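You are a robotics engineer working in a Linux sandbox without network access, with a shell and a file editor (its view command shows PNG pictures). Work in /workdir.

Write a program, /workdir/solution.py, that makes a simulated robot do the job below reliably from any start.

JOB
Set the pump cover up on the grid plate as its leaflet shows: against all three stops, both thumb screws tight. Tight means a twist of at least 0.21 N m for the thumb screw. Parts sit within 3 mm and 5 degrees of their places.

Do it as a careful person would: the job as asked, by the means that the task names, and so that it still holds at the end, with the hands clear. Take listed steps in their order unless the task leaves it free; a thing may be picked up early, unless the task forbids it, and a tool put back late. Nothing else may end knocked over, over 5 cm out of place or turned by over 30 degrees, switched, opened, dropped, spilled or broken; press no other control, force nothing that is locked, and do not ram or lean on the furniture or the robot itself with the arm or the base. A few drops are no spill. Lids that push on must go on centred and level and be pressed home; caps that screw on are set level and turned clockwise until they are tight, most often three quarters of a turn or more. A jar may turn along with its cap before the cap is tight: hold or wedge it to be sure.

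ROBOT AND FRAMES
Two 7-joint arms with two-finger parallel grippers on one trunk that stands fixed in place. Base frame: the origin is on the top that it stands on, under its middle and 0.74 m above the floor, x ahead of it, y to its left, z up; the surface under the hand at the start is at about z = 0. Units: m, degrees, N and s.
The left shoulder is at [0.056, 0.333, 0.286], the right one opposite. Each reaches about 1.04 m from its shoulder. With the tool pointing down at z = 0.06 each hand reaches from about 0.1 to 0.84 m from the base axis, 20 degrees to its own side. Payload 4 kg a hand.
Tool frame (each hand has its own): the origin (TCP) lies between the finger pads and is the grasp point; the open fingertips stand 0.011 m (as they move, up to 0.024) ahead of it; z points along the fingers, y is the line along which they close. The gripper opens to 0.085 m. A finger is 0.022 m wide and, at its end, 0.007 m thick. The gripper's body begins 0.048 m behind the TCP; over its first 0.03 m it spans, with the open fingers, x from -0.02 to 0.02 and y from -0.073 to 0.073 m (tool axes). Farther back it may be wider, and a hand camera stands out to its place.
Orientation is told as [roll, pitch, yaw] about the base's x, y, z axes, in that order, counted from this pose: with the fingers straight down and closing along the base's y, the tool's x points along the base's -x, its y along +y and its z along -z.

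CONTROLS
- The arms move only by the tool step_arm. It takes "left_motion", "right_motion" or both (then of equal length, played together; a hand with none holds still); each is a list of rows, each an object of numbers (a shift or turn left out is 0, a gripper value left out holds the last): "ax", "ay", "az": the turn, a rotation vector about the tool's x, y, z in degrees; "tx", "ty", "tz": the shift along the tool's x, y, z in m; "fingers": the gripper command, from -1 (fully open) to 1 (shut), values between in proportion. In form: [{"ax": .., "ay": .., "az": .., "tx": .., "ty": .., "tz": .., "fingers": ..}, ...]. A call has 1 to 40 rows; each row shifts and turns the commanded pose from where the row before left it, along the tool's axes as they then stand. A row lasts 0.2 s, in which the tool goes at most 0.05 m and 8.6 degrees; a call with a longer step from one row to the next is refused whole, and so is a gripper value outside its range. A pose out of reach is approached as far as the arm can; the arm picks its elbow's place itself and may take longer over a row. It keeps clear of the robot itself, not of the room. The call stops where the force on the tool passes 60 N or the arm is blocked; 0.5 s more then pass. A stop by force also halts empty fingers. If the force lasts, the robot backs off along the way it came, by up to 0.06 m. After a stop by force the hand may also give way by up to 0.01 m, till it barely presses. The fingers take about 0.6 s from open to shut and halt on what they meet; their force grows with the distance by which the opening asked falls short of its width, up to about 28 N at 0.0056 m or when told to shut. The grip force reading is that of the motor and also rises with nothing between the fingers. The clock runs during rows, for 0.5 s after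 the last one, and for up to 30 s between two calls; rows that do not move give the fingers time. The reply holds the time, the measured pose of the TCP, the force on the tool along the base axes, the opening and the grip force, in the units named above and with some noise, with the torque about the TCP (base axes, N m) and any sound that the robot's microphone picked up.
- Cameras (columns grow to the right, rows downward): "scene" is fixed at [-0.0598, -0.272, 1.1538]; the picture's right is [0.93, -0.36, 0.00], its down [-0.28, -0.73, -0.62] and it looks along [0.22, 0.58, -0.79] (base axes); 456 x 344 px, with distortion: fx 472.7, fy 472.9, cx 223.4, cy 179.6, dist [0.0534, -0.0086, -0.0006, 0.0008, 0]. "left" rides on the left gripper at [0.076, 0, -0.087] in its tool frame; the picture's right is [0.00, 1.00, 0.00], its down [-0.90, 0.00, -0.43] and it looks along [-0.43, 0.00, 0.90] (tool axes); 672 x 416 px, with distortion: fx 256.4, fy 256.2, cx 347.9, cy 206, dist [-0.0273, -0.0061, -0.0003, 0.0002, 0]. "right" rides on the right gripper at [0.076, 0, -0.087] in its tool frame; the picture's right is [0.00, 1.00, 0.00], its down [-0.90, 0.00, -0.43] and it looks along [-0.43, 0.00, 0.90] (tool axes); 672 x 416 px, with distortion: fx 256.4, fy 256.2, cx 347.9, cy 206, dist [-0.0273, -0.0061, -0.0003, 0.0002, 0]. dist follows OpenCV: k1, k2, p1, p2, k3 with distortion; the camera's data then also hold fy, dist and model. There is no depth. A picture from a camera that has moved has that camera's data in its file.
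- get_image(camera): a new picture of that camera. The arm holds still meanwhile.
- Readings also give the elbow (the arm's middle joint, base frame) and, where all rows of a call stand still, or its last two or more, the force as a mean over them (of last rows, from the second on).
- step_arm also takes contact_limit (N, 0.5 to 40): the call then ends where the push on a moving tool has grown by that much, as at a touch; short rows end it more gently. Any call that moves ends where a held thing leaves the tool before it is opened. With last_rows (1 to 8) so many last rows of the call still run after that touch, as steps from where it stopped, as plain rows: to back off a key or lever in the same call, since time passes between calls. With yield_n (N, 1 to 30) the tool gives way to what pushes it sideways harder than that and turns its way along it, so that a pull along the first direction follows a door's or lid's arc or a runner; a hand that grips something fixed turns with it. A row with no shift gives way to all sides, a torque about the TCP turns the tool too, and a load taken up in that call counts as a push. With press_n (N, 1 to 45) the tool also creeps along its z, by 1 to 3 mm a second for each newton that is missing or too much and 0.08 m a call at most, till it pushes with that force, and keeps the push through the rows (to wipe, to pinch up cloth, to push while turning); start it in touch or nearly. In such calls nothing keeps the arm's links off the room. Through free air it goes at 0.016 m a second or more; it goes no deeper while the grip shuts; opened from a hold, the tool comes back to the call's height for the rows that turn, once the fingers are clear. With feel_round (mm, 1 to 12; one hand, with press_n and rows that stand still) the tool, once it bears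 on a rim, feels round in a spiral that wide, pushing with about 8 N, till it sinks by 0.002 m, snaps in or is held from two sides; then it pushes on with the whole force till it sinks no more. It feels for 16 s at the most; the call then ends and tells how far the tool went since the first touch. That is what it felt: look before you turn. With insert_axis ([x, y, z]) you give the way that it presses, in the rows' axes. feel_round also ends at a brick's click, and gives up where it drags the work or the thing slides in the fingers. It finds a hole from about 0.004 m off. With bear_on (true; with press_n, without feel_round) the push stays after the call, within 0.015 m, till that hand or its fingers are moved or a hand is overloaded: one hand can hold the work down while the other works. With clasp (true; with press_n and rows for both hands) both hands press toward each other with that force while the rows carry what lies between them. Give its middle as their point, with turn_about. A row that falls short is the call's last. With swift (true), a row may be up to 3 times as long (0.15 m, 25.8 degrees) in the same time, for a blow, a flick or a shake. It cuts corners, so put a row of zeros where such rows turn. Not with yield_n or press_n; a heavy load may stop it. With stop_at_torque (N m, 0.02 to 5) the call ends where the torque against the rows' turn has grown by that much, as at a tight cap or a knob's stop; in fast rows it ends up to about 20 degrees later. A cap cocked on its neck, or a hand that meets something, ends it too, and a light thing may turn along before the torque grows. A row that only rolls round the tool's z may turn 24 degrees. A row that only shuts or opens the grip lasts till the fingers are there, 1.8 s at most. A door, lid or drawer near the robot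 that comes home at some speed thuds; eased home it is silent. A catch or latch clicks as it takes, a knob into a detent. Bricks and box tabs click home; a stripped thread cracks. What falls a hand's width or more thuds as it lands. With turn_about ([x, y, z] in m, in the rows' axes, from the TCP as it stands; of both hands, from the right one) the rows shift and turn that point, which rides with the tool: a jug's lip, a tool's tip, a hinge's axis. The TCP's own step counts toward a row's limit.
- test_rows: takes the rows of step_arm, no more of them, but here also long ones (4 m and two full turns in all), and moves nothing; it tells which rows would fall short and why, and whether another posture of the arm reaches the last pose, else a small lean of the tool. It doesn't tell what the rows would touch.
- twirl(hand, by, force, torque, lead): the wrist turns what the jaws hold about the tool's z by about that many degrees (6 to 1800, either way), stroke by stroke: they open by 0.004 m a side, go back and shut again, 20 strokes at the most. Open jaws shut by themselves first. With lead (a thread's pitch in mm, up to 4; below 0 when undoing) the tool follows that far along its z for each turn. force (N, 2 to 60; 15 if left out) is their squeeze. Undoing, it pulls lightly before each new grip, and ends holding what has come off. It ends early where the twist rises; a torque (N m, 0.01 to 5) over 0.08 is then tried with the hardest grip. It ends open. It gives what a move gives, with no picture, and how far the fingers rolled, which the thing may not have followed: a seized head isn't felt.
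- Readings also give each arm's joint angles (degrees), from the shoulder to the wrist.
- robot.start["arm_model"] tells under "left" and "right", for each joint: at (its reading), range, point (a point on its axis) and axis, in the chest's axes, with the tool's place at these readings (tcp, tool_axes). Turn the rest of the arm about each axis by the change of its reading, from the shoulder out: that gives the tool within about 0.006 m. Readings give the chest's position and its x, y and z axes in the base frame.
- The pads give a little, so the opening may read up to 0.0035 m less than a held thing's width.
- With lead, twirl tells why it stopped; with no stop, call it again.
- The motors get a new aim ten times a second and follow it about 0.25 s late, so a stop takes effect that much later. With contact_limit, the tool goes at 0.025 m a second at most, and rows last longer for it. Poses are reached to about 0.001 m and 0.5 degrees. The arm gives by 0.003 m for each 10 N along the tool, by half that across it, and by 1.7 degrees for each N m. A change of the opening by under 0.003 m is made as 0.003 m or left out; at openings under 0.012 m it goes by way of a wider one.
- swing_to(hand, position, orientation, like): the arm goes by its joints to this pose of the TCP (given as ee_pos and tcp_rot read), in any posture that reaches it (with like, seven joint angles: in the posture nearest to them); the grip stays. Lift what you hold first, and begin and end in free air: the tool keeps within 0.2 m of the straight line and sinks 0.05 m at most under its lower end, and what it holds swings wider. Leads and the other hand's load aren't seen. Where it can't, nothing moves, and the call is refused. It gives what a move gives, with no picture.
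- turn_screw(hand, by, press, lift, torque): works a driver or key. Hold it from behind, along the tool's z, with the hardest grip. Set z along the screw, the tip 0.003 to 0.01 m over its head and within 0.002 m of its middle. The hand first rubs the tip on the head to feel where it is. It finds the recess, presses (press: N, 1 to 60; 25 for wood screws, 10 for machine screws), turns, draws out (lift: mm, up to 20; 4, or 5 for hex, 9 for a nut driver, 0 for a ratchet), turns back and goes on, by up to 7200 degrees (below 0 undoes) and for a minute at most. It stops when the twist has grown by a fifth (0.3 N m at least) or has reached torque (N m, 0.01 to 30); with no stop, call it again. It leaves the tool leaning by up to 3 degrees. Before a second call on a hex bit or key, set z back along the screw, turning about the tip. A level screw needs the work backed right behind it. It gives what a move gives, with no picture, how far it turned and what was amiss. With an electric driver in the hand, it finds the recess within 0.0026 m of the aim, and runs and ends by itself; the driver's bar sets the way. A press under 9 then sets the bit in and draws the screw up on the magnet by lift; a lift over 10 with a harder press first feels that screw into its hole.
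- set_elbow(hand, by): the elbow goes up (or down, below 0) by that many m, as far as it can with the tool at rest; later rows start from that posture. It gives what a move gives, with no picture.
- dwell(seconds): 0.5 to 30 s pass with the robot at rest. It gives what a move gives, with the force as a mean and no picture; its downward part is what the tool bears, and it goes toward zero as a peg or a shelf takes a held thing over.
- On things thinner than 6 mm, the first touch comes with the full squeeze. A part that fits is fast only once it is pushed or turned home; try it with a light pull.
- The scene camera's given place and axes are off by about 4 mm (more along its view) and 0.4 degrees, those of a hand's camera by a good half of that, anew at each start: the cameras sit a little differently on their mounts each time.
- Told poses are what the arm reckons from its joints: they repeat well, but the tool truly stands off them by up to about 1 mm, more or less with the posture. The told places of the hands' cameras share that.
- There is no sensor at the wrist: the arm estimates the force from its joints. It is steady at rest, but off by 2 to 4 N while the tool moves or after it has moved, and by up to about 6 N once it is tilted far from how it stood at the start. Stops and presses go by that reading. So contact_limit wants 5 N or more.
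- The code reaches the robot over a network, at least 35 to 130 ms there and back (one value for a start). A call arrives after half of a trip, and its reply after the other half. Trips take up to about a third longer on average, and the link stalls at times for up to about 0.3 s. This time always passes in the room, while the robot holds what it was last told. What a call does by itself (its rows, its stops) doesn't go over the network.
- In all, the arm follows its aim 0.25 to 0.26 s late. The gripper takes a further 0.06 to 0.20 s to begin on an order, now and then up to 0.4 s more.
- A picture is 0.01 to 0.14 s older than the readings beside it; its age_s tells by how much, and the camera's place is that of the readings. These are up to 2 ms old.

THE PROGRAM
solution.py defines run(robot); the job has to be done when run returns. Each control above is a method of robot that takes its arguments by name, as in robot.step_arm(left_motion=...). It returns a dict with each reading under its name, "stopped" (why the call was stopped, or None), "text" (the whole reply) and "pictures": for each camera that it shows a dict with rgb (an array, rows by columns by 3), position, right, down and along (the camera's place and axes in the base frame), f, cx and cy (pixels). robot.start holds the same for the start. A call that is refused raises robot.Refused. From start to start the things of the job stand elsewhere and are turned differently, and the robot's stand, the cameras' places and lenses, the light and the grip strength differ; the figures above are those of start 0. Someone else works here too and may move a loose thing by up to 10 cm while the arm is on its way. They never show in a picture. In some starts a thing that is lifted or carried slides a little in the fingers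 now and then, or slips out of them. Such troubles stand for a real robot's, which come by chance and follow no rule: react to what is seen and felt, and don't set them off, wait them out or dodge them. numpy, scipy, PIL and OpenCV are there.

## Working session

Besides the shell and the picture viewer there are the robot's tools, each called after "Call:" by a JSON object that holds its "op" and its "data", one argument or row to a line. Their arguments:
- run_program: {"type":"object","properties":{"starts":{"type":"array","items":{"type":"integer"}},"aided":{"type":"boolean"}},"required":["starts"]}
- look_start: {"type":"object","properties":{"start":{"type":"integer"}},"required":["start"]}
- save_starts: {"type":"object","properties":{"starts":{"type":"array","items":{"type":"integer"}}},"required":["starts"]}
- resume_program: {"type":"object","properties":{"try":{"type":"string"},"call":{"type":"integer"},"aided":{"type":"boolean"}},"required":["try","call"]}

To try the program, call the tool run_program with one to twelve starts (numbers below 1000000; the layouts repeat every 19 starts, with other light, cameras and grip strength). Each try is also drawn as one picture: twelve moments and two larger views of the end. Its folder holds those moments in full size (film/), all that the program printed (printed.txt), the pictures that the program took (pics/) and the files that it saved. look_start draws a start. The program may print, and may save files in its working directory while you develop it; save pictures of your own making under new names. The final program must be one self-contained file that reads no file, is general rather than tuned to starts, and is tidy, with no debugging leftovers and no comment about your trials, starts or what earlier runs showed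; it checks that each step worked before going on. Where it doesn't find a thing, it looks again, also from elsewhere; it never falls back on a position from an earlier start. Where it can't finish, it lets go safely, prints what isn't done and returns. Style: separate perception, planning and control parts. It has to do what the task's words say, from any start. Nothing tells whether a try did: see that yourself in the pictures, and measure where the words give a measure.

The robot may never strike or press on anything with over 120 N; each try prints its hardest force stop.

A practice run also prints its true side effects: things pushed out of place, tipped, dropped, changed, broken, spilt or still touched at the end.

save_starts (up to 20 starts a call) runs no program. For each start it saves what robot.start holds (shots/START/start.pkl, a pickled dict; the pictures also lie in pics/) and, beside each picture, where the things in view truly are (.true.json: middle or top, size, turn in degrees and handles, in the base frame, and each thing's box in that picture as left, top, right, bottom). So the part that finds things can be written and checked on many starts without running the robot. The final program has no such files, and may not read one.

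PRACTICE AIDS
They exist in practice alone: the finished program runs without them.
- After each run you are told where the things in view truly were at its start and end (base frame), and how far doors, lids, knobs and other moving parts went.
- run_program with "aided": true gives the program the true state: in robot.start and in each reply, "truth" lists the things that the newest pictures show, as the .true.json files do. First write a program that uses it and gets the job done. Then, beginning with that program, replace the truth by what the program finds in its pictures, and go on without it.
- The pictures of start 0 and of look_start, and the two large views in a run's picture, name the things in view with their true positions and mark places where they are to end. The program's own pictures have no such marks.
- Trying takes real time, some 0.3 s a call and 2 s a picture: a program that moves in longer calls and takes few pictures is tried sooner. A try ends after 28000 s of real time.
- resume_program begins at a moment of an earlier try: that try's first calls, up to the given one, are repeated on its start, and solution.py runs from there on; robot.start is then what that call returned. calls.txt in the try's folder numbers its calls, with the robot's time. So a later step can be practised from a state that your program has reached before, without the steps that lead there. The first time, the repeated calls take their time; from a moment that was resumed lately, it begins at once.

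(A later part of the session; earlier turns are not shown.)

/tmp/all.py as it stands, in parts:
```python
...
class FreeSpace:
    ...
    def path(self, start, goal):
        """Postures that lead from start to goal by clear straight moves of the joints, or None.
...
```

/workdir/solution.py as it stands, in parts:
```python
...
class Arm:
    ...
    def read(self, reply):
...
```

```bash
cd /workdir && cat build.sh && ls && diff -rq src src_027
```

```text
#!/bin/bash
cd /workdir
cat src/*.py "$@" > solution.py
__pycache__
build.sh
dev.py
e1.py
ed.py
ev
exp
ih.py
ih_011_start1.pkl
ih_011_start3.pkl
kin0.py
layouts.txt
lib0.py
mc1.txt
mc2.txt
mem.log
ortho0.py
pairs.pkl
pics
rs.py
runs
shots
solution.py
src
src_011
src_012
src_013
src_014
src_016
src_019
src_020
src_021
src_023
src_025
src_027
start0
starts.pkl
swings.pkl
t.py
t1.py
t10.py
t11.py
t12.py
t13.py
t14.py
t15.py
t16.py
t17.py
t18.py
t19.py
t2.py
t20.py
t21.py
t22.py
t23.py
t24.py
t25.py
t26.py
t27.py
t28.py
t29.py
t3.py
t30.py
t31.py
t32.py
t33.py
t34.py
t35.py
t36.py
t37.py
t38.py
t39.py
t4.py
t40.py
t41.py
t42.py
t43.py
t44.py
t45.py
t46.py
t5.py
t6.py
t7.py
t8.py
t9.py
tr.sh
tri0.py
tv.py
v
```

```bash
cd /workdir && ./build.sh && wc -l solution.py && python -c "import ast;ast.parse(open('solution.py').read())" && grep -n "open(\|pickle\|truth\|start0\|trial\|debug" solution.py; sed -n 1,80p solution.py
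```

```text
3025 solution.py
"""Sets the pump cover up on the grid plate, as its leaflet shows."""
import copy
import itertools
from collections import Counter
from contextlib import suppress
from dataclasses import dataclass, replace
from functools import cached_property, lru_cache

import cv2
import numpy as np
from scipy import ndimage
from scipy.optimize import least_squares
from scipy.spatial import ConvexHull
from scipy.spatial.transform import Rotation

# ======================================================================================
# Geometry
# ======================================================================================

UP = np.array([0.0, 0.0, 1.0])
TOOL_DOWN = np.diag([-1.0, 1.0, -1.0])


def unit(v):
    v = np.asarray(v, float)
    return v / np.maximum(np.linalg.norm(v, axis=-1, keepdims=True), 1e-12)


def rotation(vector):
    return Rotation.from_rotvec(vector).as_matrix()


def rotation_vector(matrix):
    return Rotation.from_matrix(matrix).as_rotvec()


def euler_angles(R):
    """Roll, pitch and yaw in degrees."""
    angles = np.arctan2(R[2, 1], R[2, 2]), -np.arcsin(R[2, 0].clip(-1, 1)), np.arctan2(R[1, 0], R[0, 0])
    return np.degrees(angles).tolist()


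def turn_about(axis, angle):
    """Rotations about the coordinate axis with that index, for an array of angles."""
    angle = np.asarray(angle, float)
    i, j = (axis + 1) % 3, (axis + 2) % 3
    matrix = np.zeros(angle.shape + (3, 3))
    matrix[..., axis, axis] = 1.0
    matrix[..., i, i] = matrix[..., j, j] = np.cos(angle)
    matrix[..., j, i] = np.sin(angle)
    matrix[..., i, j] = -np.sin(angle)
    return matrix


def wrap(angle, period=2 * np.pi):
    return (angle + period / 2) % period - period / 2


def angle_between(a, b):
    return float(np.arccos(np.clip(unit(a) @ unit(b), -1.0, 1.0)))


def ramp(x, low, high):
    """0 at low and beyond it, 1 at high and beyond it."""
    return np.clip((x - low) / (high - low), 0, 1)


def batches(rows, size):
    """A long array or list, in pieces of a handy size."""
    return [rows[first:first + size] for first in range(0, len(rows), size)]


def box_skin(low, high, spacing):
    """Points on the faces of a box."""
    ticks = [np.linspace(a, b, int(np.ceil((b - a) / spacing)) + 1) for a, b in zip(low, high)]
    points = np.stack(np.meshgrid(*ticks), -1).reshape(-1, 3)
    return points[(np.isclose(points, low) | np.isclose(points, high)).any(1)]


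@dataclass(frozen=True, eq=False)
```

Call:
{"op": "run_program", "data": {
  "starts": [82,83,84,85,86,87,88,89,90,91,92,93]
}}

```text
start 82: the program ran to its end; ended at 1635 s after 689 calls; force stops 0; side effects: none; picture: runs/028_start82/film.png
truly, at the start (base frame, m): blue rest middle [0.471, 0.658, 0.017], turned -54.0 degrees; blue rest middle [0.343, 0.758, 0.017], turned 31.0 degrees; blue rest middle [0.446, 0.501, 0.017], turned -144.0 degrees; red stop middle [0.1, 0.621, 0.026], turned 153.0 degrees; red stop middle [0.172, 0.675, 0.026], turned -173.0 degrees; red stop middle [0.451, 0.551, 0.008], turned 169.0 degrees; cast pump cover middle [0.478, 0.365, 0.017], turned -89.0 degrees; green heel post middle [0.414, 0.304, 0.009], turned -131.0 degrees; target tower middle [0.23, 0.188, 0.041], turned 56.0 degrees; clamp strap middle [0.45, 0.46, 0.006], turned 177.0 degrees; green heel post middle [0.449, 0.23, 0.009], turned -133.0 degrees; target tower middle [0.202, 0.133, 0.041], turned 37.0 degrees; clamp strap middle [0.48, 0.172, 0.006], turned 48.0 degrees; thumb screw middle [0.291, 0.275, 0.01], turned 110.0 degrees; thumb screw middle [0.336, 0.17, 0.039], turned -91.0 degrees; camera lens middle [0.323, 0.077, 0.021], turned -90.0 degrees
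truly, at the end (base frame, m): red stop middle [0.343, 0.481, 0.029], turned 78.0 degrees; red stop middle [0.373, 0.45, 0.029], turned 98.0 degrees; red stop middle [0.373, 0.39, 0.029], turned -118.0 degrees; cast pump cover middle [0.318, 0.422, 0.053], turned -90.0 degrees; green heel post middle [0.313, 0.51, 0.029], turned 86.0 degrees; target tower middle [0.373, 0.51, 0.044], turned 30.0 degrees; clamp strap middle [0.312, 0.484, 0.05], turned 90.0 degrees; green heel post middle [0.313, 0.331, 0.029], turned 147.0 degrees; target tower middle [0.373, 0.33, 0.044], turned 90.0 degrees; clamp strap middle [0.313, 0.357, 0.05], turned -90.0 degrees; thumb screw middle [0.313, 0.36, 0.045], turned -148.0 degrees; thumb screw middle [0.313, 0.48, 0.045], turned -64.0 degrees
The pump cover is set up.

start 83: the program ran to its end; ended at 1554 s after 652 calls; force stops 0; side effects: none; picture: runs/028_start83/film.png
truly, at the start (base frame, m): blue rest middle [0.277, 0.69, 0.017], turned -179.0 degrees; blue rest middle [0.13, 0.459, 0.017], turned -164.0 degrees; red stop middle [0.163, 0.578, 0.026], turned 118.0 degrees; red stop middle [0.376, 0.672, 0.026], turned 46.0 degrees; red stop middle [0.456, 0.529, 0.026], turned 56.0 degrees; cast pump cover middle [0.477, 0.4, 0.017], turned -88.0 degrees; green heel post middle [0.26, 0.067, 0.026], turned 111.0 degrees; target tower middle [0.218, 0.161, 0.041], turned 178.0 degrees; clamp strap middle [0.495, 0.667, 0.006], turned -35.0 degrees; green heel post middle [0.431, 0.158, 0.026], turned 122.0 degrees; target tower middle [0.238, 0.245, 0.041], turned -155.0 degrees; clamp strap middle [0.478, 0.217, 0.006], turned -154.0 degrees; thumb screw middle [0.35, 0.252, 0.019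], turned -22.0 degrees; thumb screw middle [0.323, 0.122, 0.039], turned -90.0 degrees; camera lens middle [0.323, 0.027, 0.021], turned -90.0 degrees; camera lens middle [0.323, -0.035, 0.021], turned -90.0 degrees
truly, at the end (base frame, m): red stop middle [0.373, 0.4, 0.029], turned 44.0 degrees; red stop middle [0.373, 0.34, 0.029], turned -29.0 degrees; red stop middle [0.343, 0.43, 0.029], turned 41.0 degrees; cast pump cover middle [0.319, 0.371, 0.053], turned -90.0 degrees; green heel post middle [0.313, 0.281, 0.029], turned 97.0 degrees; target tower middle [0.373, 0.46, 0.044], turned -90.0 degrees; clamp strap middle [0.312, 0.307, 0.05], turned -87.0 degrees; green heel post middle [0.313, 0.46, 0.029], turned -118.0 degrees; target tower middle [0.373, 0.28, 0.044], turned -150.0 degrees; clamp strap middle [0.313, 0.434, 0.05], turned 90.0 degrees; thumb screw middle [0.313, 0.31, 0.045], turned -155.0 degrees; thumb screw middle [0.313, 0.43, 0.045], turned 0.0 degrees
Setback: the left hand was stopped: stopped in row 3 (left hand): the held thing left the tool; the commanded pose is now the measured one.
Setback: the thumb screw is not in the fingers as it should be.
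The pump cover is set up.

start 84: the program ran to its end; ended at 2194 s after 862 calls; force stops 0; side effects: none; picture: runs/028_start84/film.png
truly, at the start (base frame, m): blue rest middle [0.107, 0.106, 0.017], turned 67.0 degrees; blue rest middle [0.098, 0.204, 0.017], turned -144.0 degrees; blue rest middle [0.201, 0.317, 0.017], turned -110.0 degrees; red stop middle [0.261, 0.212, 0.008], turned -2.0 degrees; red stop middle [0.387, 0.398, 0.026], turned 53.0 degrees; red stop middle [0.434, 0.213, 0.026], turned 74.0 degrees; cast pump cover middle [0.486, 0.109, 0.017], turned 94.0 degrees; green heel post middle [0.204, 0.103, 0.026], turned -125.0 degrees; target tower middle [0.499, -0.05, 0.017], turned 145.0 degrees; clamp strap middle [0.476, 0.288, 0.006], turned 135.0 degrees; green heel post middle [0.223, -0.102, 0.026], turned 109.0 degrees; target tower middle [0.453, -0.206, 0.041], turned 17.0 degrees; clamp strap middle [0.481, -0.025, 0.006], turned -73.0 degrees; thumb screw middle [0.362, -0.055, 0.01], turned -150.0 degrees; thumb screw middle [0.32, -0.221, 0.01], turned -4.0 degrees; rest and stop holder middle [0.323, 0.29, 0.01], turned -90.0 degrees
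truly, at the end (base frame, m): blue rest middle [0.313, 0.04, 0.019], turned -142.0 degrees; red stop middle [0.373, 0.04, 0.029], turned 19.0 degrees; red stop middle [0.373, 0.1, 0.029], turned 98.0 degrees; red stop middle [0.343, 0.131, 0.029], turned 58.0 degrees; cast pump cover middle [0.318, 0.072, 0.053], turned -90.0 degrees; green heel post middle [0.313, -0.019, 0.029], turned 174.0 degrees; target tower middle [0.373, -0.02, 0.044], turned 150.0 degrees; clamp strap middle [0.314, 0.134, 0.05], turned 92.0 degrees; green heel post middle [0.313, 0.16, 0.029], turned 141.0 degrees; target tower middle [0.373, 0.16, 0.044], turned 90.0 degrees; clamp strap middle [0.314, 0.007, 0.05], turned -91.0 degrees; thumb screw middle [0.313, 0.13, 0.045], turned -99.0 degrees; thumb screw middle [0.313, 0.01, 0.045], turned 167.0 degrees
Setback: the fingers do not hold the strap.
The pump cover is set up.

start 85: the program ran to its end; ended at 1704 s after 710 calls; force stops 0; side effects: none; picture: runs/028_start85/film.png
truly, at the start (base frame, m): blue rest middle [0.446, 0.687, 0.017], turned -130.0 degrees; blue rest middle [0.233, 0.724, 0.01], turned 7.0 degrees; blue rest middle [0.141, 0.427, 0.017], turned 103.0 degrees; red stop middle [0.184, 0.567, 0.026], turned 17.0 degrees; red stop middle [0.288, 0.683, 0.033], turned -83.0 degrees; red stop middle [0.33, 0.553, 0.026], turned 174.0 degrees; cast pump cover middle [0.427, 0.434, 0.017], turned -95.0 degrees; green heel post middle [0.355, 0.552, 0.009], turned 159.0 degrees; target tower middle [0.175, 0.211, 0.041], turned -92.0 degrees; clamp strap middle [0.434, 0.604, 0.006], turned -29.0 degrees; green heel post middle [0.413, 0.326, 0.026], turned 50.0 degrees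; target tower middle [0.145, 0.347, 0.041], turned -23.0 degrees; clamp strap middle [0.405, 0.157, 0.006], turned 83.0 degrees; thumb screw middle [0.206, 0.27, 0.01], turned 116.0 degrees; thumb screw middle [0.262, 0.131, 0.01], turned 148.0 degrees; camera lens middle [0.273, 0.015, 0.021], turned -90.0 degrees
truly, at the end (base frame, m): red stop middle [0.323, 0.39, 0.029], turned -28.0 degrees; red stop middle [0.323, 0.45, 0.029], turned -128.0 degrees; red stop middle [0.293, 0.481, 0.029], turned 159.0 degrees; cast pump cover middle [0.268, 0.421, 0.053], turned -90.0 degrees; green heel post middle [0.263, 0.331, 0.029], turned -100.0 degrees; target tower middle [0.323, 0.51, 0.044], turned -89.0 degrees; clamp strap middle [0.263, 0.357, 0.05], turned -89.0 degrees; green heel post middle [0.263, 0.51, 0.029], turned 35.0 degrees; target tower middle [0.323, 0.33, 0.044], turned 31.0 degrees; clamp strap middle [0.263, 0.484, 0.05], turned 90.0 degrees; thumb screw middle [0.263, 0.48, 0.045], turned 63.0 degrees; thumb screw middle [0.263, 0.36, 0.045], turned -49.0 degrees
Setback: there is no clear way for the left arm.
Setback: a heel post did not stay where it was put.
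The pump cover is set up.

start 86: the program ran to its end; ended at 1561 s after 675 calls; force stops 0; side effects: none; picture: runs/028_start86/film.png
truly, at the start (base frame, m): blue rest middle [0.442, 0.316, 0.017], turned 62.0 degrees; blue rest middle [0.396, 0.363, 0.017], turned -37.0 degrees; blue rest middle [0.074, 0.232, 0.017], turned 170.0 degrees; red stop middle [0.18, 0.195, 0.026], turned 36.0 degrees; red stop middle [0.267, 0.318, 0.033], turned -90.0 degrees; red stop middle [0.433, 0.207, 0.026], turned -161.0 degrees; cast pump cover middle [0.454, 0.061, 0.017], turned 167.0 degrees; green heel post middle [0.386, -0.064, 0.026], turned -106.0 degrees; target tower middle [0.445, -0.102, 0.041], turned 30.0 degrees; clamp strap middle [0.272, 0.4, 0.006], turned -93.0 degrees; green heel post middle [0.183, 0.027, 0.026], turned 1.0 degrees; target tower middle [0.468, 0.156, 0.041], turned -134.0 degrees; clamp strap middle [0.1, -0.01, 0.006], turned 161.0 degrees; thumb screw middle [0.253, -0.09, 0.01], turned -110.0 degrees; thumb screw middle [0.259, -0.222, 0.026], turned -33.0 degrees; rest and stop holder middle [0.267, 0.29, 0.01], turned -90.0 degrees
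truly, at the end (base frame, m): blue rest middle [0.283, 0.1, 0.019], turned -112.0 degrees; red stop middle [0.343, 0.131, 0.029], turned 7.0 degrees; red stop middle [0.374, 0.1, 0.029], turned -180.0 degrees; red stop middle [0.373, 0.04, 0.029], turned 139.0 degrees; cast pump cover middle [0.319, 0.071, 0.053], turned -90.0 degrees; green heel post middle [0.313, 0.16, 0.029], turned -105.0 degrees; target tower middle [0.373, 0.16, 0.044], turned 30.0 degrees; clamp strap middle [0.313, 0.134, 0.05], turned 88.0 degrees; green heel post middle [0.313, -0.02, 0.029], turned -30.0 degrees; target tower middle [0.373, -0.02, 0.044], turned -150.0 degrees; clamp strap middle [0.313, 0.006, 0.05], turned -90.0 degrees; thumb screw middle [0.313, 0.13, 0.045], turned -164.0 degrees; thumb screw middle [0.313, 0.01, 0.045], turned 125.0 degrees
Setback: the fingers do not hold the strap.
Setback: the fingers do not hold the thumb screw.
Setback: a thumb screw did not stay where it was put.
Setback: a thumb screw did not stay where it was put.
The pump cover is set up.

start 87: the program ran to its end; ended at 1537 s after 660 calls; force stops 0; side effects: none; picture: runs/028_start87/film.png
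truly, at the start (base frame, m): blue rest middle [0.289, 0.432, 0.017], turned -33.0 degrees; blue rest middle [0.069, 0.424, 0.017], turned -86.0 degrees; blue rest middle [0.126, 0.178, 0.017], turned -154.0 degrees; red stop middle [0.074, 0.222, 0.026], turned 16.0 degrees; red stop middle [0.25, 0.414, 0.008], turned -179.0 degrees; red stop middle [0.225, 0.27, 0.026], turned 55.0 degrees; cast pump cover middle [0.42, 0.128, 0.017], turned -82.0 degrees; green heel post middle [0.395, -0.088, 0.026], turned 28.0 degrees; target tower middle [0.214, -0.007, 0.041], turned 17.0 degrees; clamp strap middle [0.418, 0.332, 0.006], turned 158.0 degrees; green heel post middle [0.376, -0.039, 0.026], turned -40.0 degrees; target tower middle [0.153, -0.088, 0.041], turned -146.0 degrees; clamp strap middle [0.443, 0.238, 0.006], turned 172.0 degrees; thumb screw middle [0.267, -0.042, 0.01], turned -103.0 degrees; thumb screw middle [0.273, -0.128, 0.039], turned -90.0 degrees; set-up leaflet middle [0.594, 0.076, 0.133], turned -90.0 degrees
truly, at the end (base frame, m): red stop middle [0.323, 0.15, 0.029], turned -44.0 degrees; red stop middle [0.323, 0.09, 0.029], turned 43.0 degrees; red stop middle [0.293, 0.181, 0.029], turned 25.0 degrees; cast pump cover middle [0.269, 0.121, 0.053], turned -90.0 degrees; green heel post middle [0.263, 0.21, 0.029], turned 58.0 degrees; target tower middle [0.323, 0.21, 0.044], turned 30.0 degrees; clamp strap middle [0.262, 0.056, 0.05], turned -88.0 degrees; green heel post middle [0.263, 0.03, 0.029], turned -9.0 degrees; target tower middle [0.323, 0.03, 0.044], turned -150.0 degrees; clamp strap middle [0.263, 0.184, 0.05], turned 90.0 degrees; thumb screw middle [0.263, 0.06, 0.045], turned -152.0 degrees; thumb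 screw middle [0.263, 0.18, 0.045], turned -124.0 degrees
Setback: a thumb screw did not stay where it was put.
The pump cover is set up.

start 88: the program ran to its end; ended at 1736 s after 754 calls; force stops 0; side effects: none; picture: runs/028_start88/film.png
truly, at the start (base frame, m): blue rest middle [0.283, 0.531, 0.017], turned -34.0 degrees; blue rest middle [0.133, 0.604, 0.017], turned 58.0 degrees; blue rest middle [0.459, 0.703, 0.017], turned -16.0 degrees; red stop middle [0.093, 0.643, 0.026], turned -61.0 degrees; red stop middle [0.307, 0.696, 0.026], turned 110.0 degrees; red stop middle [0.37, 0.525, 0.026], turned 90.0 degrees; cast pump cover middle [0.457, 0.447, 0.017], turned -161.0 degrees; green heel post middle [0.198, 0.44, 0.026], turned -22.0 degrees; target tower middle [0.504, 0.285, 0.041], turned 73.0 degrees; clamp strap middle [0.19, 0.293, 0.006], turned 105.0 degrees; green heel post middle [0.505, 0.13, 0.026], turned 117.0 degrees; target tower middle [0.176, 0.158, 0.011], turned 161.0 degrees; clamp strap middle [0.438, 0.233, 0.006], turned -153.0 degrees; thumb screw middle [0.34, 0.25, 0.018], turned -52.0 degrees; thumb screw middle [0.278, 0.088, 0.039], turned -90.0 degrees; camera lens middle [0.323, 0.027, 0.021], turned -90.0 degrees
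truly, at the end (base frame, m): red stop middle [0.373, 0.4, 0.029], turned -137.0 degrees; red stop middle [0.373, 0.34, 0.029], turned 124.0 degrees; red stop middle [0.343, 0.431, 0.029], turned 76.0 degrees; cast pump cover middle [0.318, 0.372, 0.053], turned -90.0 degrees; green heel post middle [0.313, 0.28, 0.029], turned 39.0 degrees; target tower middle [0.373, 0.46, 0.044], turned 90.0 degrees; clamp strap middle [0.313, 0.306, 0.05], turned -90.0 degrees; green heel post middle [0.313, 0.46, 0.029], turned -122.0 degrees; target tower middle [0.373, 0.28, 0.044], turned 150.0 degrees; clamp strap middle [0.313, 0.434, 0.05], turned 90.0 degrees; thumb screw middle [0.313, 0.31, 0.045], turned -121.0 degrees; thumb screw middle [0.313, 0.43, 0.045], turned -104.0 degrees
Setback: there is no clear way for the right arm.
Setback: there is no clear way for the right arm.
The pump cover is set up.

start 89: the program ran to its end; ended at 1337 s after 575 calls; force stops 0; side effects: none; picture: runs/028_start89/film.png
truly, at the start (base frame, m): blue rest middle [-0.005, 0.223, 0.017], turned -11.0 degrees; blue rest middle [0.122, 0.181, 0.017], turned 100.0 degrees; blue rest middle [0.38, 0.262, 0.017], turned 72.0 degrees; red stop middle [0.038, 0.19, 0.026], turned -47.0 degrees; red stop middle [0.233, 0.394, 0.026], turned -109.0 degrees; red stop middle [0.384, 0.204, 0.026], turned 171.0 degrees; cast pump cover middle [0.371, 0.09, 0.017], turned -170.0 degrees; green heel post middle [0.165, -0.211, 0.026], turned -88.0 degrees; target tower middle [0.069, -0.089, 0.041], turned -125.0 degrees; clamp strap middle [0.392, 0.344, 0.006], turned -11.0 degrees; green heel post middle [0.357, -0.06, 0.026], turned 155.0 degrees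; target tower middle [0.105, 0.085, 0.041], turned -125.0 degrees; clamp strap middle [0.382, -0.137, 0.006], turned -50.0 degrees; thumb screw middle [0.226, -0.047, 0.018], turned -86.0 degrees; thumb screw middle [0.23, -0.176, 0.039], turned -89.0 degrees; rest and stop holder middle [0.223, 0.29, 0.01], turned -90.0 degrees
truly, at the end (base frame, m): blue rest middle [0.183, 0.1, 0.019], turned 100.0 degrees; red stop middle [0.273, 0.1, 0.029], turned -47.0 degrees; red stop middle [0.273, 0.04, 0.029], turned -108.0 degrees; red stop middle [0.243, 0.13, 0.029], turned -174.0 degrees; cast pump cover middle [0.219, 0.071, 0.053], turned -90.0 degrees; green heel post middle [0.213, -0.02, 0.029], turned -42.0 degrees; target tower middle [0.273, -0.02, 0.044], turned -89.0 degrees; clamp strap middle [0.213, 0.006, 0.05], turned -90.0 degrees; green heel post middle [0.213, 0.16, 0.029], turned 171.0 degrees; target tower middle [0.273, 0.16, 0.044], turned -150.0 degrees; clamp strap middle [0.213, 0.134, 0.05], turned 90.0 degrees; thumb screw middle [0.213, 0.01, 0.045], turned -41.0 degrees; thumb screw middle [0.213, 0.13, 0.045], turned -68.0 degrees
The pump cover is set up.

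start 90: the program ran to its end; ended at 1348 s after 575 calls; force stops 0; side effects: none; picture: runs/028_start90/film.png
truly, at the start (base frame, m): blue rest middle [0.408, 0.213, 0.017], turned 156.0 degrees; blue rest middle [0.151, 0.209, 0.017], turned -82.0 degrees; blue rest middle [0.44, 0.332, 0.017], turned -167.0 degrees; red stop middle [0.31, 0.382, 0.026], turned -12.0 degrees; red stop middle [0.455, 0.28, 0.026], turned -18.0 degrees; cast pump cover middle [0.456, 0.041, 0.017], turned 0.0 degrees; green heel post middle [0.194, -0.222, 0.026], turned 173.0 degrees; clamp strap middle [0.457, 0.148, 0.006], turned 100.0 degrees; green heel post middle [0.303, -0.053, 0.031], turned -29.0 degrees; target tower middle [0.165, 0.024, 0.041], turned -59.0 degrees; clamp strap middle [0.495, -0.066, 0.006], turned -138.0 degrees; thumb screw middle [0.346, -0.103, 0.039], turned -90.0 degrees; thumb screw middle [0.333, -0.224, 0.01], turned 147.0 degrees; clamp holder middle [0.346, -0.131, 0.012], turned -90.0 degrees; set-up leaflet middle [0.643, 0.077, 0.133], turned -90.0 degrees; camera lens middle [0.323, -0.273, 0.021], turned -90.0 degrees
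truly, at the end (base frame, m): red stop middle [0.374, 0.1, 0.029], turned -178.0 degrees; red stop middle [0.373, 0.04, 0.029], turned -73.0 degrees; red stop middle [0.343, 0.13, 0.029], turned -63.0 degrees; cast pump cover middle [0.319, 0.071, 0.053], turned -90.0 degrees; green heel post middle [0.313, -0.02, 0.029], turned 175.0 degrees; target tower middle [0.373, -0.02, 0.044], turned -90.0 degrees; clamp strap middle [0.314, 0.134, 0.05], turned 91.0 degrees; green heel post middle [0.313, 0.16, 0.029], turned -28.0 degrees; target tower middle [0.373, 0.16, 0.044], turned -30.0 degrees; clamp strap middle [0.312, 0.006, 0.05], turned -88.0 degrees; thumb screw middle [0.313, 0.13, 0.045], turned -118.0 degrees; thumb screw middle [0.313, 0.01, 0.045], turned -97.0 degrees
The pump cover is set up.

start 91: the program ran to its end; ended at 1460 s after 621 calls; force stops 0; side effects: none; picture: runs/028_start91/film.png
truly, at the start (base frame, m): blue rest middle [0.503, 0.256, 0.017], turned 170.0 degrees; blue rest middle [0.306, 0.216, 0.017], turned 94.0 degrees; blue rest middle [0.152, 0.083, 0.017], turned 122.0 degrees; red stop middle [0.214, 0.236, 0.008], turned 95.0 degrees; red stop middle [0.2, 0.407, 0.026], turned 79.0 degrees; red stop middle [0.473, 0.183, 0.026], turned -103.0 degrees; cast pump cover middle [0.475, 0.07, 0.017], turned -90.0 degrees; green heel post middle [0.48, -0.175, 0.026], turned -50.0 degrees; target tower middle [0.456, -0.073, 0.041], turned 41.0 degrees; clamp strap middle [0.404, 0.113, 0.006], turned 91.0 degrees; green heel post middle [0.182, -0.112, 0.026], turned -176.0 degrees; target tower middle [0.469, -0.017, 0.041], turned -15.0 degrees; clamp strap middle [0.439, -0.048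, 0.006], turned 95.0 degrees; thumb screw middle [0.236, -0.068, 0.01], turned -70.0 degrees; thumb screw middle [0.172, -0.186, 0.01], turned -90.0 degrees; set-up leaflet middle [0.64, 0.092, 0.133], turned -92.0 degrees
truly, at the end (base frame, m): blue rest middle [0.283, 0.1, 0.019], turned 107.0 degrees; red stop middle [0.373, 0.04, 0.029], turned 177.0 degrees; red stop middle [0.373, 0.1, 0.029], turned 124.0 degrees; red stop middle [0.343, 0.13, 0.029], turned -102.0 degrees; cast pump cover middle [0.319, 0.071, 0.053], turned -90.0 degrees; green heel post middle [0.313, 0.16, 0.029], turned -20.0 degrees; target tower middle [0.373, -0.02, 0.044], turned 30.0 degrees; clamp strap middle [0.312, 0.133, 0.05], turned 89.0 degrees; green heel post middle [0.313, -0.02, 0.029], turned -146.0 degrees; target tower middle [0.373, 0.16, 0.044], turned -30.0 degrees; clamp strap middle [0.312, 0.006, 0.05], turned -90.0 degrees; thumb screw middle [0.313, 0.01, 0.045], turned 162.0 degrees; thumb screw middle [0.313, 0.13, 0.045], turned 167.0 degrees
The pump cover is set up.

start 92: the program ran to its end; ended at 1839 s after 823 calls; force stops 0; side effects: none; picture: runs/028_start92/film.png
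truly, at the start (base frame, m): blue rest middle [0.463, 0.37, 0.017], turned -41.0 degrees; blue rest middle [0.191, 0.179, 0.017], turned -35.0 degrees; blue rest middle [0.474, 0.313, 0.017], turned 101.0 degrees; red stop middle [0.095, 0.19, 0.026], turned 8.0 degrees; red stop middle [0.328, 0.215, 0.026], turned -147.0 degrees; red stop middle [0.35, 0.203, 0.008], turned 117.0 degrees; cast pump cover middle [0.457, -0.009, 0.017], turned -21.0 degrees; green heel post middle [0.219, -0.146, 0.026], turned -169.0 degrees; target tower middle [0.366, 0.235, 0.022], turned 23.0 degrees; clamp strap middle [0.45, 0.188, 0.006], turned 128.0 degrees; green heel post middle [0.216, 0.056, 0.026], turned 84.0 degrees; target tower middle [0.197, 0.016, 0.041], turned 10.0 degrees; clamp strap middle [0.191, 0.104, 0.006], turned 65.0 degrees; thumb screw middle [0.156, -0.057, 0.01], turned 77.0 degrees; thumb screw middle [0.4, -0.196, 0.039], turned -83.0 degrees; rest and stop holder middle [0.323, 0.29, 0.01], turned -90.0 degrees
truly, at the end (base frame, m): blue rest middle [0.283, 0.1, 0.019], turned 101.0 degrees; red stop middle [0.343, 0.13, 0.029], turned -21.0 degrees; red stop middle [0.374, 0.1, 0.029], turned -147.0 degrees; red stop middle [0.373, 0.04, 0.029], turned -94.0 degrees; cast pump cover middle [0.319, 0.071, 0.053], turned -90.0 degrees; green heel post middle [0.313, 0.16, 0.029], turned -95.0 degrees; target tower middle [0.373, -0.02, 0.044], turned -30.0 degrees; clamp strap middle [0.313, 0.134, 0.05], turned 90.0 degrees; green heel post middle [0.313, -0.02, 0.029], turned 84.0 degrees; target tower middle [0.373, 0.16, 0.044], turned 30.0 degrees; clamp strap middle [0.313, 0.006, 0.05], turned -90.0 degrees; thumb screw middle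 [0.313, 0.01, 0.045], turned -133.0 degrees; thumb screw middle [0.313, 0.13, 0.045], turned -45.0 degrees
Setback: there is no clear way for the right arm.
Setback: the heel post is not in the fingers as it should be.
Setback: the right hand did not get there.
The pump cover is set up.

start 93: the program ran to its end; ended at 1479 s after 642 calls; force stops 0; side effects: none; picture: runs/028_start93/film.png
truly, at the start (base frame, m): blue rest middle [0.449, 0.195, 0.017], turned -48.0 degrees; blue rest middle [0.161, 0.029, 0.01], turned 138.0 degrees; blue rest middle [0.127, 0.16, 0.017], turned 162.0 degrees; red stop middle [0.251, 0.266, 0.033], turned -91.0 degrees; red stop middle [0.425, 0.323, 0.026], turned -86.0 degrees; red stop middle [0.515, 0.189, 0.026], turned 16.0 degrees; cast pump cover middle [0.46, 0.094, 0.017], turned -89.0 degrees; green heel post middle [0.268, -0.063, 0.026], turned 76.0 degrees; target tower middle [0.367, -0.153, 0.041], turned 60.0 degrees; clamp strap middle [0.229, 0.39, 0.006], turned -157.0 degrees; green heel post middle [0.441, -0.12, 0.026], turned -51.0 degrees; target tower middle [0.452, -0.043, 0.041], turned -33.0 degrees; clamp strap middle [0.471, -0.133, 0.006], turned -55.0 degrees; thumb screw middle [0.315, -0.018, 0.035], turned 81.0 degrees; thumb screw middle [0.258, -0.198, 0.039], turned -106.0 degrees; rest and stop holder middle [0.313, 0.293, 0.01], turned -91.0 degrees
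truly, at the end (base frame, m): red stop middle [0.373, 0.04, 0.029], turned -105.0 degrees; red stop middle [0.343, 0.13, 0.029], turned -146.0 degrees; red stop middle [0.373, 0.1, 0.029], turned -14.0 degrees; cast pump cover middle [0.319, 0.071, 0.053], turned -90.0 degrees; green heel post middle [0.313, -0.02, 0.029], turned 136.0 degrees; target tower middle [0.373, 0.16, 0.044], turned 90.0 degrees; clamp strap middle [0.312, 0.006, 0.05], turned -89.0 degrees; target tower middle [0.373, -0.02, 0.044], turned -28.0 degrees; clamp strap middle [0.313, 0.134, 0.05], turned 90.0 degrees; thumb screw middle [0.313, 0.01, 0.045], turned 45.0 degrees; thumb screw middle [0.313, 0.13, 0.045], turned -69.0 degrees
Setback: the fingers do not hold the cover.
The pump cover is set up.
```

```bash
cd /workdir && ls runs/028_start93 runs/028_start93/film | head -40; for s in 82 83 84 85 86 87 88 89 90 91 92 93; do echo "== $s"; cat runs/028_start$s/printed.txt | tail -5; done; cp solution.py solution_028.py.bak
```

```text
runs/028_start93:
calls.txt
film
film.png
pics
printed.txt
solution.py

runs/028_start93/film:
00_0s.png
01_52s.png
02_90s.png
03_177s.png
04_251s.png
05_356s.png
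06_494s.png
07_692s.png
08_956s.png
09_1138s.png
10_1329s.png
11_1479s.png
== 82
The pump cover is set up.
== 83
Setback: the left hand was stopped: stopped in row 3 (left hand): the held thing left the tool; the commanded pose is now the measured one.
Setback: the thumb screw is not in the fingers as it should be.
The pump cover is set up.
== 84
Setback: the fingers do not hold the strap.
The pump cover is set up.
== 85
Setback: there is no clear way for the left arm.
Setback: a heel post did not stay where it was put.
The pump cover is set up.
== 86
Setback: the fingers do not hold the strap.
Setback: the fingers do not hold the thumb screw.
Setback: a thumb screw did not stay where it was put.
Setback: a thumb screw did not stay where it was put.
The pump cover is set up.
== 87
Setback: a thumb screw did not stay where it was put.
The pump cover is set up.
== 88
Setback: there is no clear way for the right arm.
Setback: there is no clear way for the right arm.
The pump cover is set up.
== 89
The pump cover is set up.
== 90
The pump cover is set up.
== 91
The pump cover is set up.
== 92
Setback: there is no clear way for the right arm.
Setback: the heel post is not in the fingers as it should be.
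Setback: the right hand did not get there.
The pump cover is set up.
== 93
Setback: the fingers do not hold the cover.
The pump cover is set up.
```

View /workdir/runs/028_start93/film.png

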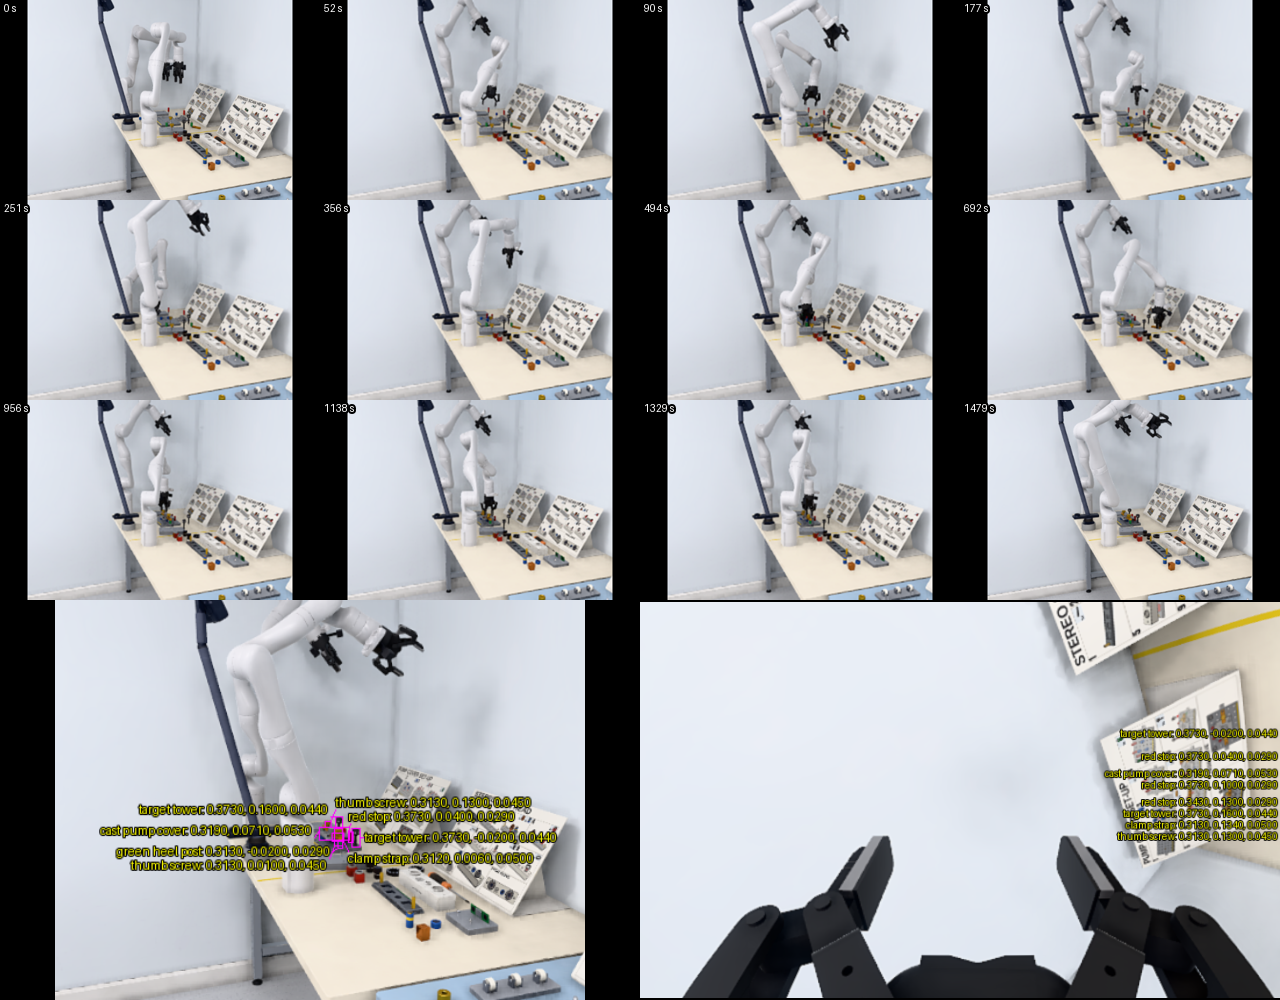

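```bash
cd /workdir && ls runs/028_start93/pics | tail -12; tail -25 runs/028_start93/calls.txt | cut -c1-220; grep -il "leant" runs/028_start*/calls.txt runs/028_start*/printed.txt; grep -h "twirl" runs/028_start93/calls.txt | cut -c1-250
```

```text
668_right.json
668_right.png
673_right.json
673_right.png
682_right.json
682_right.png
685_right.json
685_right.png
694_right.json
694_right.png
696_right.json
696_right.png
613 1421.1 s step_arm
614 1422.4 s swing_to
615 1423.5 s step_arm
616 1423.6 s get_image
617 1424.6 s step_arm
618 1426.6 s step_arm
619 1434.3 s step_arm
620 1435.8 s step_arm
621 1452.9 s step_arm
622 1454.4 s step_arm
623 1455.4 s step_arm
624 1457.1 s step_arm
625 1457.2 s get_image
626 1458.5 s step_arm
627 1460.5 s swing_to
628 1460.6 s get_image
629 1462.4 s swing_to
630 1463.7 s swing_to
631 1464.7 s step_arm
632 1465.5 s step_arm
633 1467.6 s swing_to
634 1467.8 s get_image
635 1470.6 s swing_to
636 1470.7 s get_image
637 1478.5 s swing_to
493 965.1 s twirl
495 977.1 s twirl
497 989.2 s twirl
499 1001.1 s twirl
501 1013.3 s twirl
503 1025.2 s twirl
505 1037.3 s twirl
507 1049.2 s twirl
509 1061.3 s twirl
511 1073.3 s twirl
513 1085.2 s twirl
515 1097.3 s twirl
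517 1114.2 s twirl
526 1137.7 s twirl
528 1149.8 s twirl
530 1161.9 s twirl
532 1174.0 s twirl
534 1186.0 s twirl
536 1197.9 s twirl
538 1210.1 s twirl
540 1221.9 s twirl
542 1234.0 s twirl
544 1245.9 s twirl
546 1257.9 s twirl
548 1269.8 s twirl
550 1287.7 s twirl
559 1313.9 s twirl
568 1341.4 s twirl
```

```bash
cd /workdir && cat > t47.py <<'E'
import sys,glob,json,os
import numpy as np, cv2
from PIL import Image, ImageDraw
run=sys.argv[1]; out=sys.argv[2]; starts=sys.argv[3:]
rows=[]
for s in starts:
    ps=sorted(glob.glob(f'runs/{run}_start{s}/pics/*.png'),key=lambda p:int(os.path.basename(p).split('_')[0]))[-2:]
    ims=[]
    for p in ps:
        im=Image.open(p).convert('RGB'); ImageDraw.Draw(im).text((4,4),f'{s} {os.path.basename(p)}',fill=(255,0,0)); ims.append(np.array(im))
    rows.append(np.hstack(ims))
Image.fromarray(np.vstack(rows)).save(out)
E
python t47.py 028 v/end_a.png 82 83 84; python t47.py 028 v/end_b.png 85 86 87; python t47.py 028 v/end_c.png 88 89 90; python t47.py 028 v/end_d.png 91 92 93
```

```text
(no output)
```

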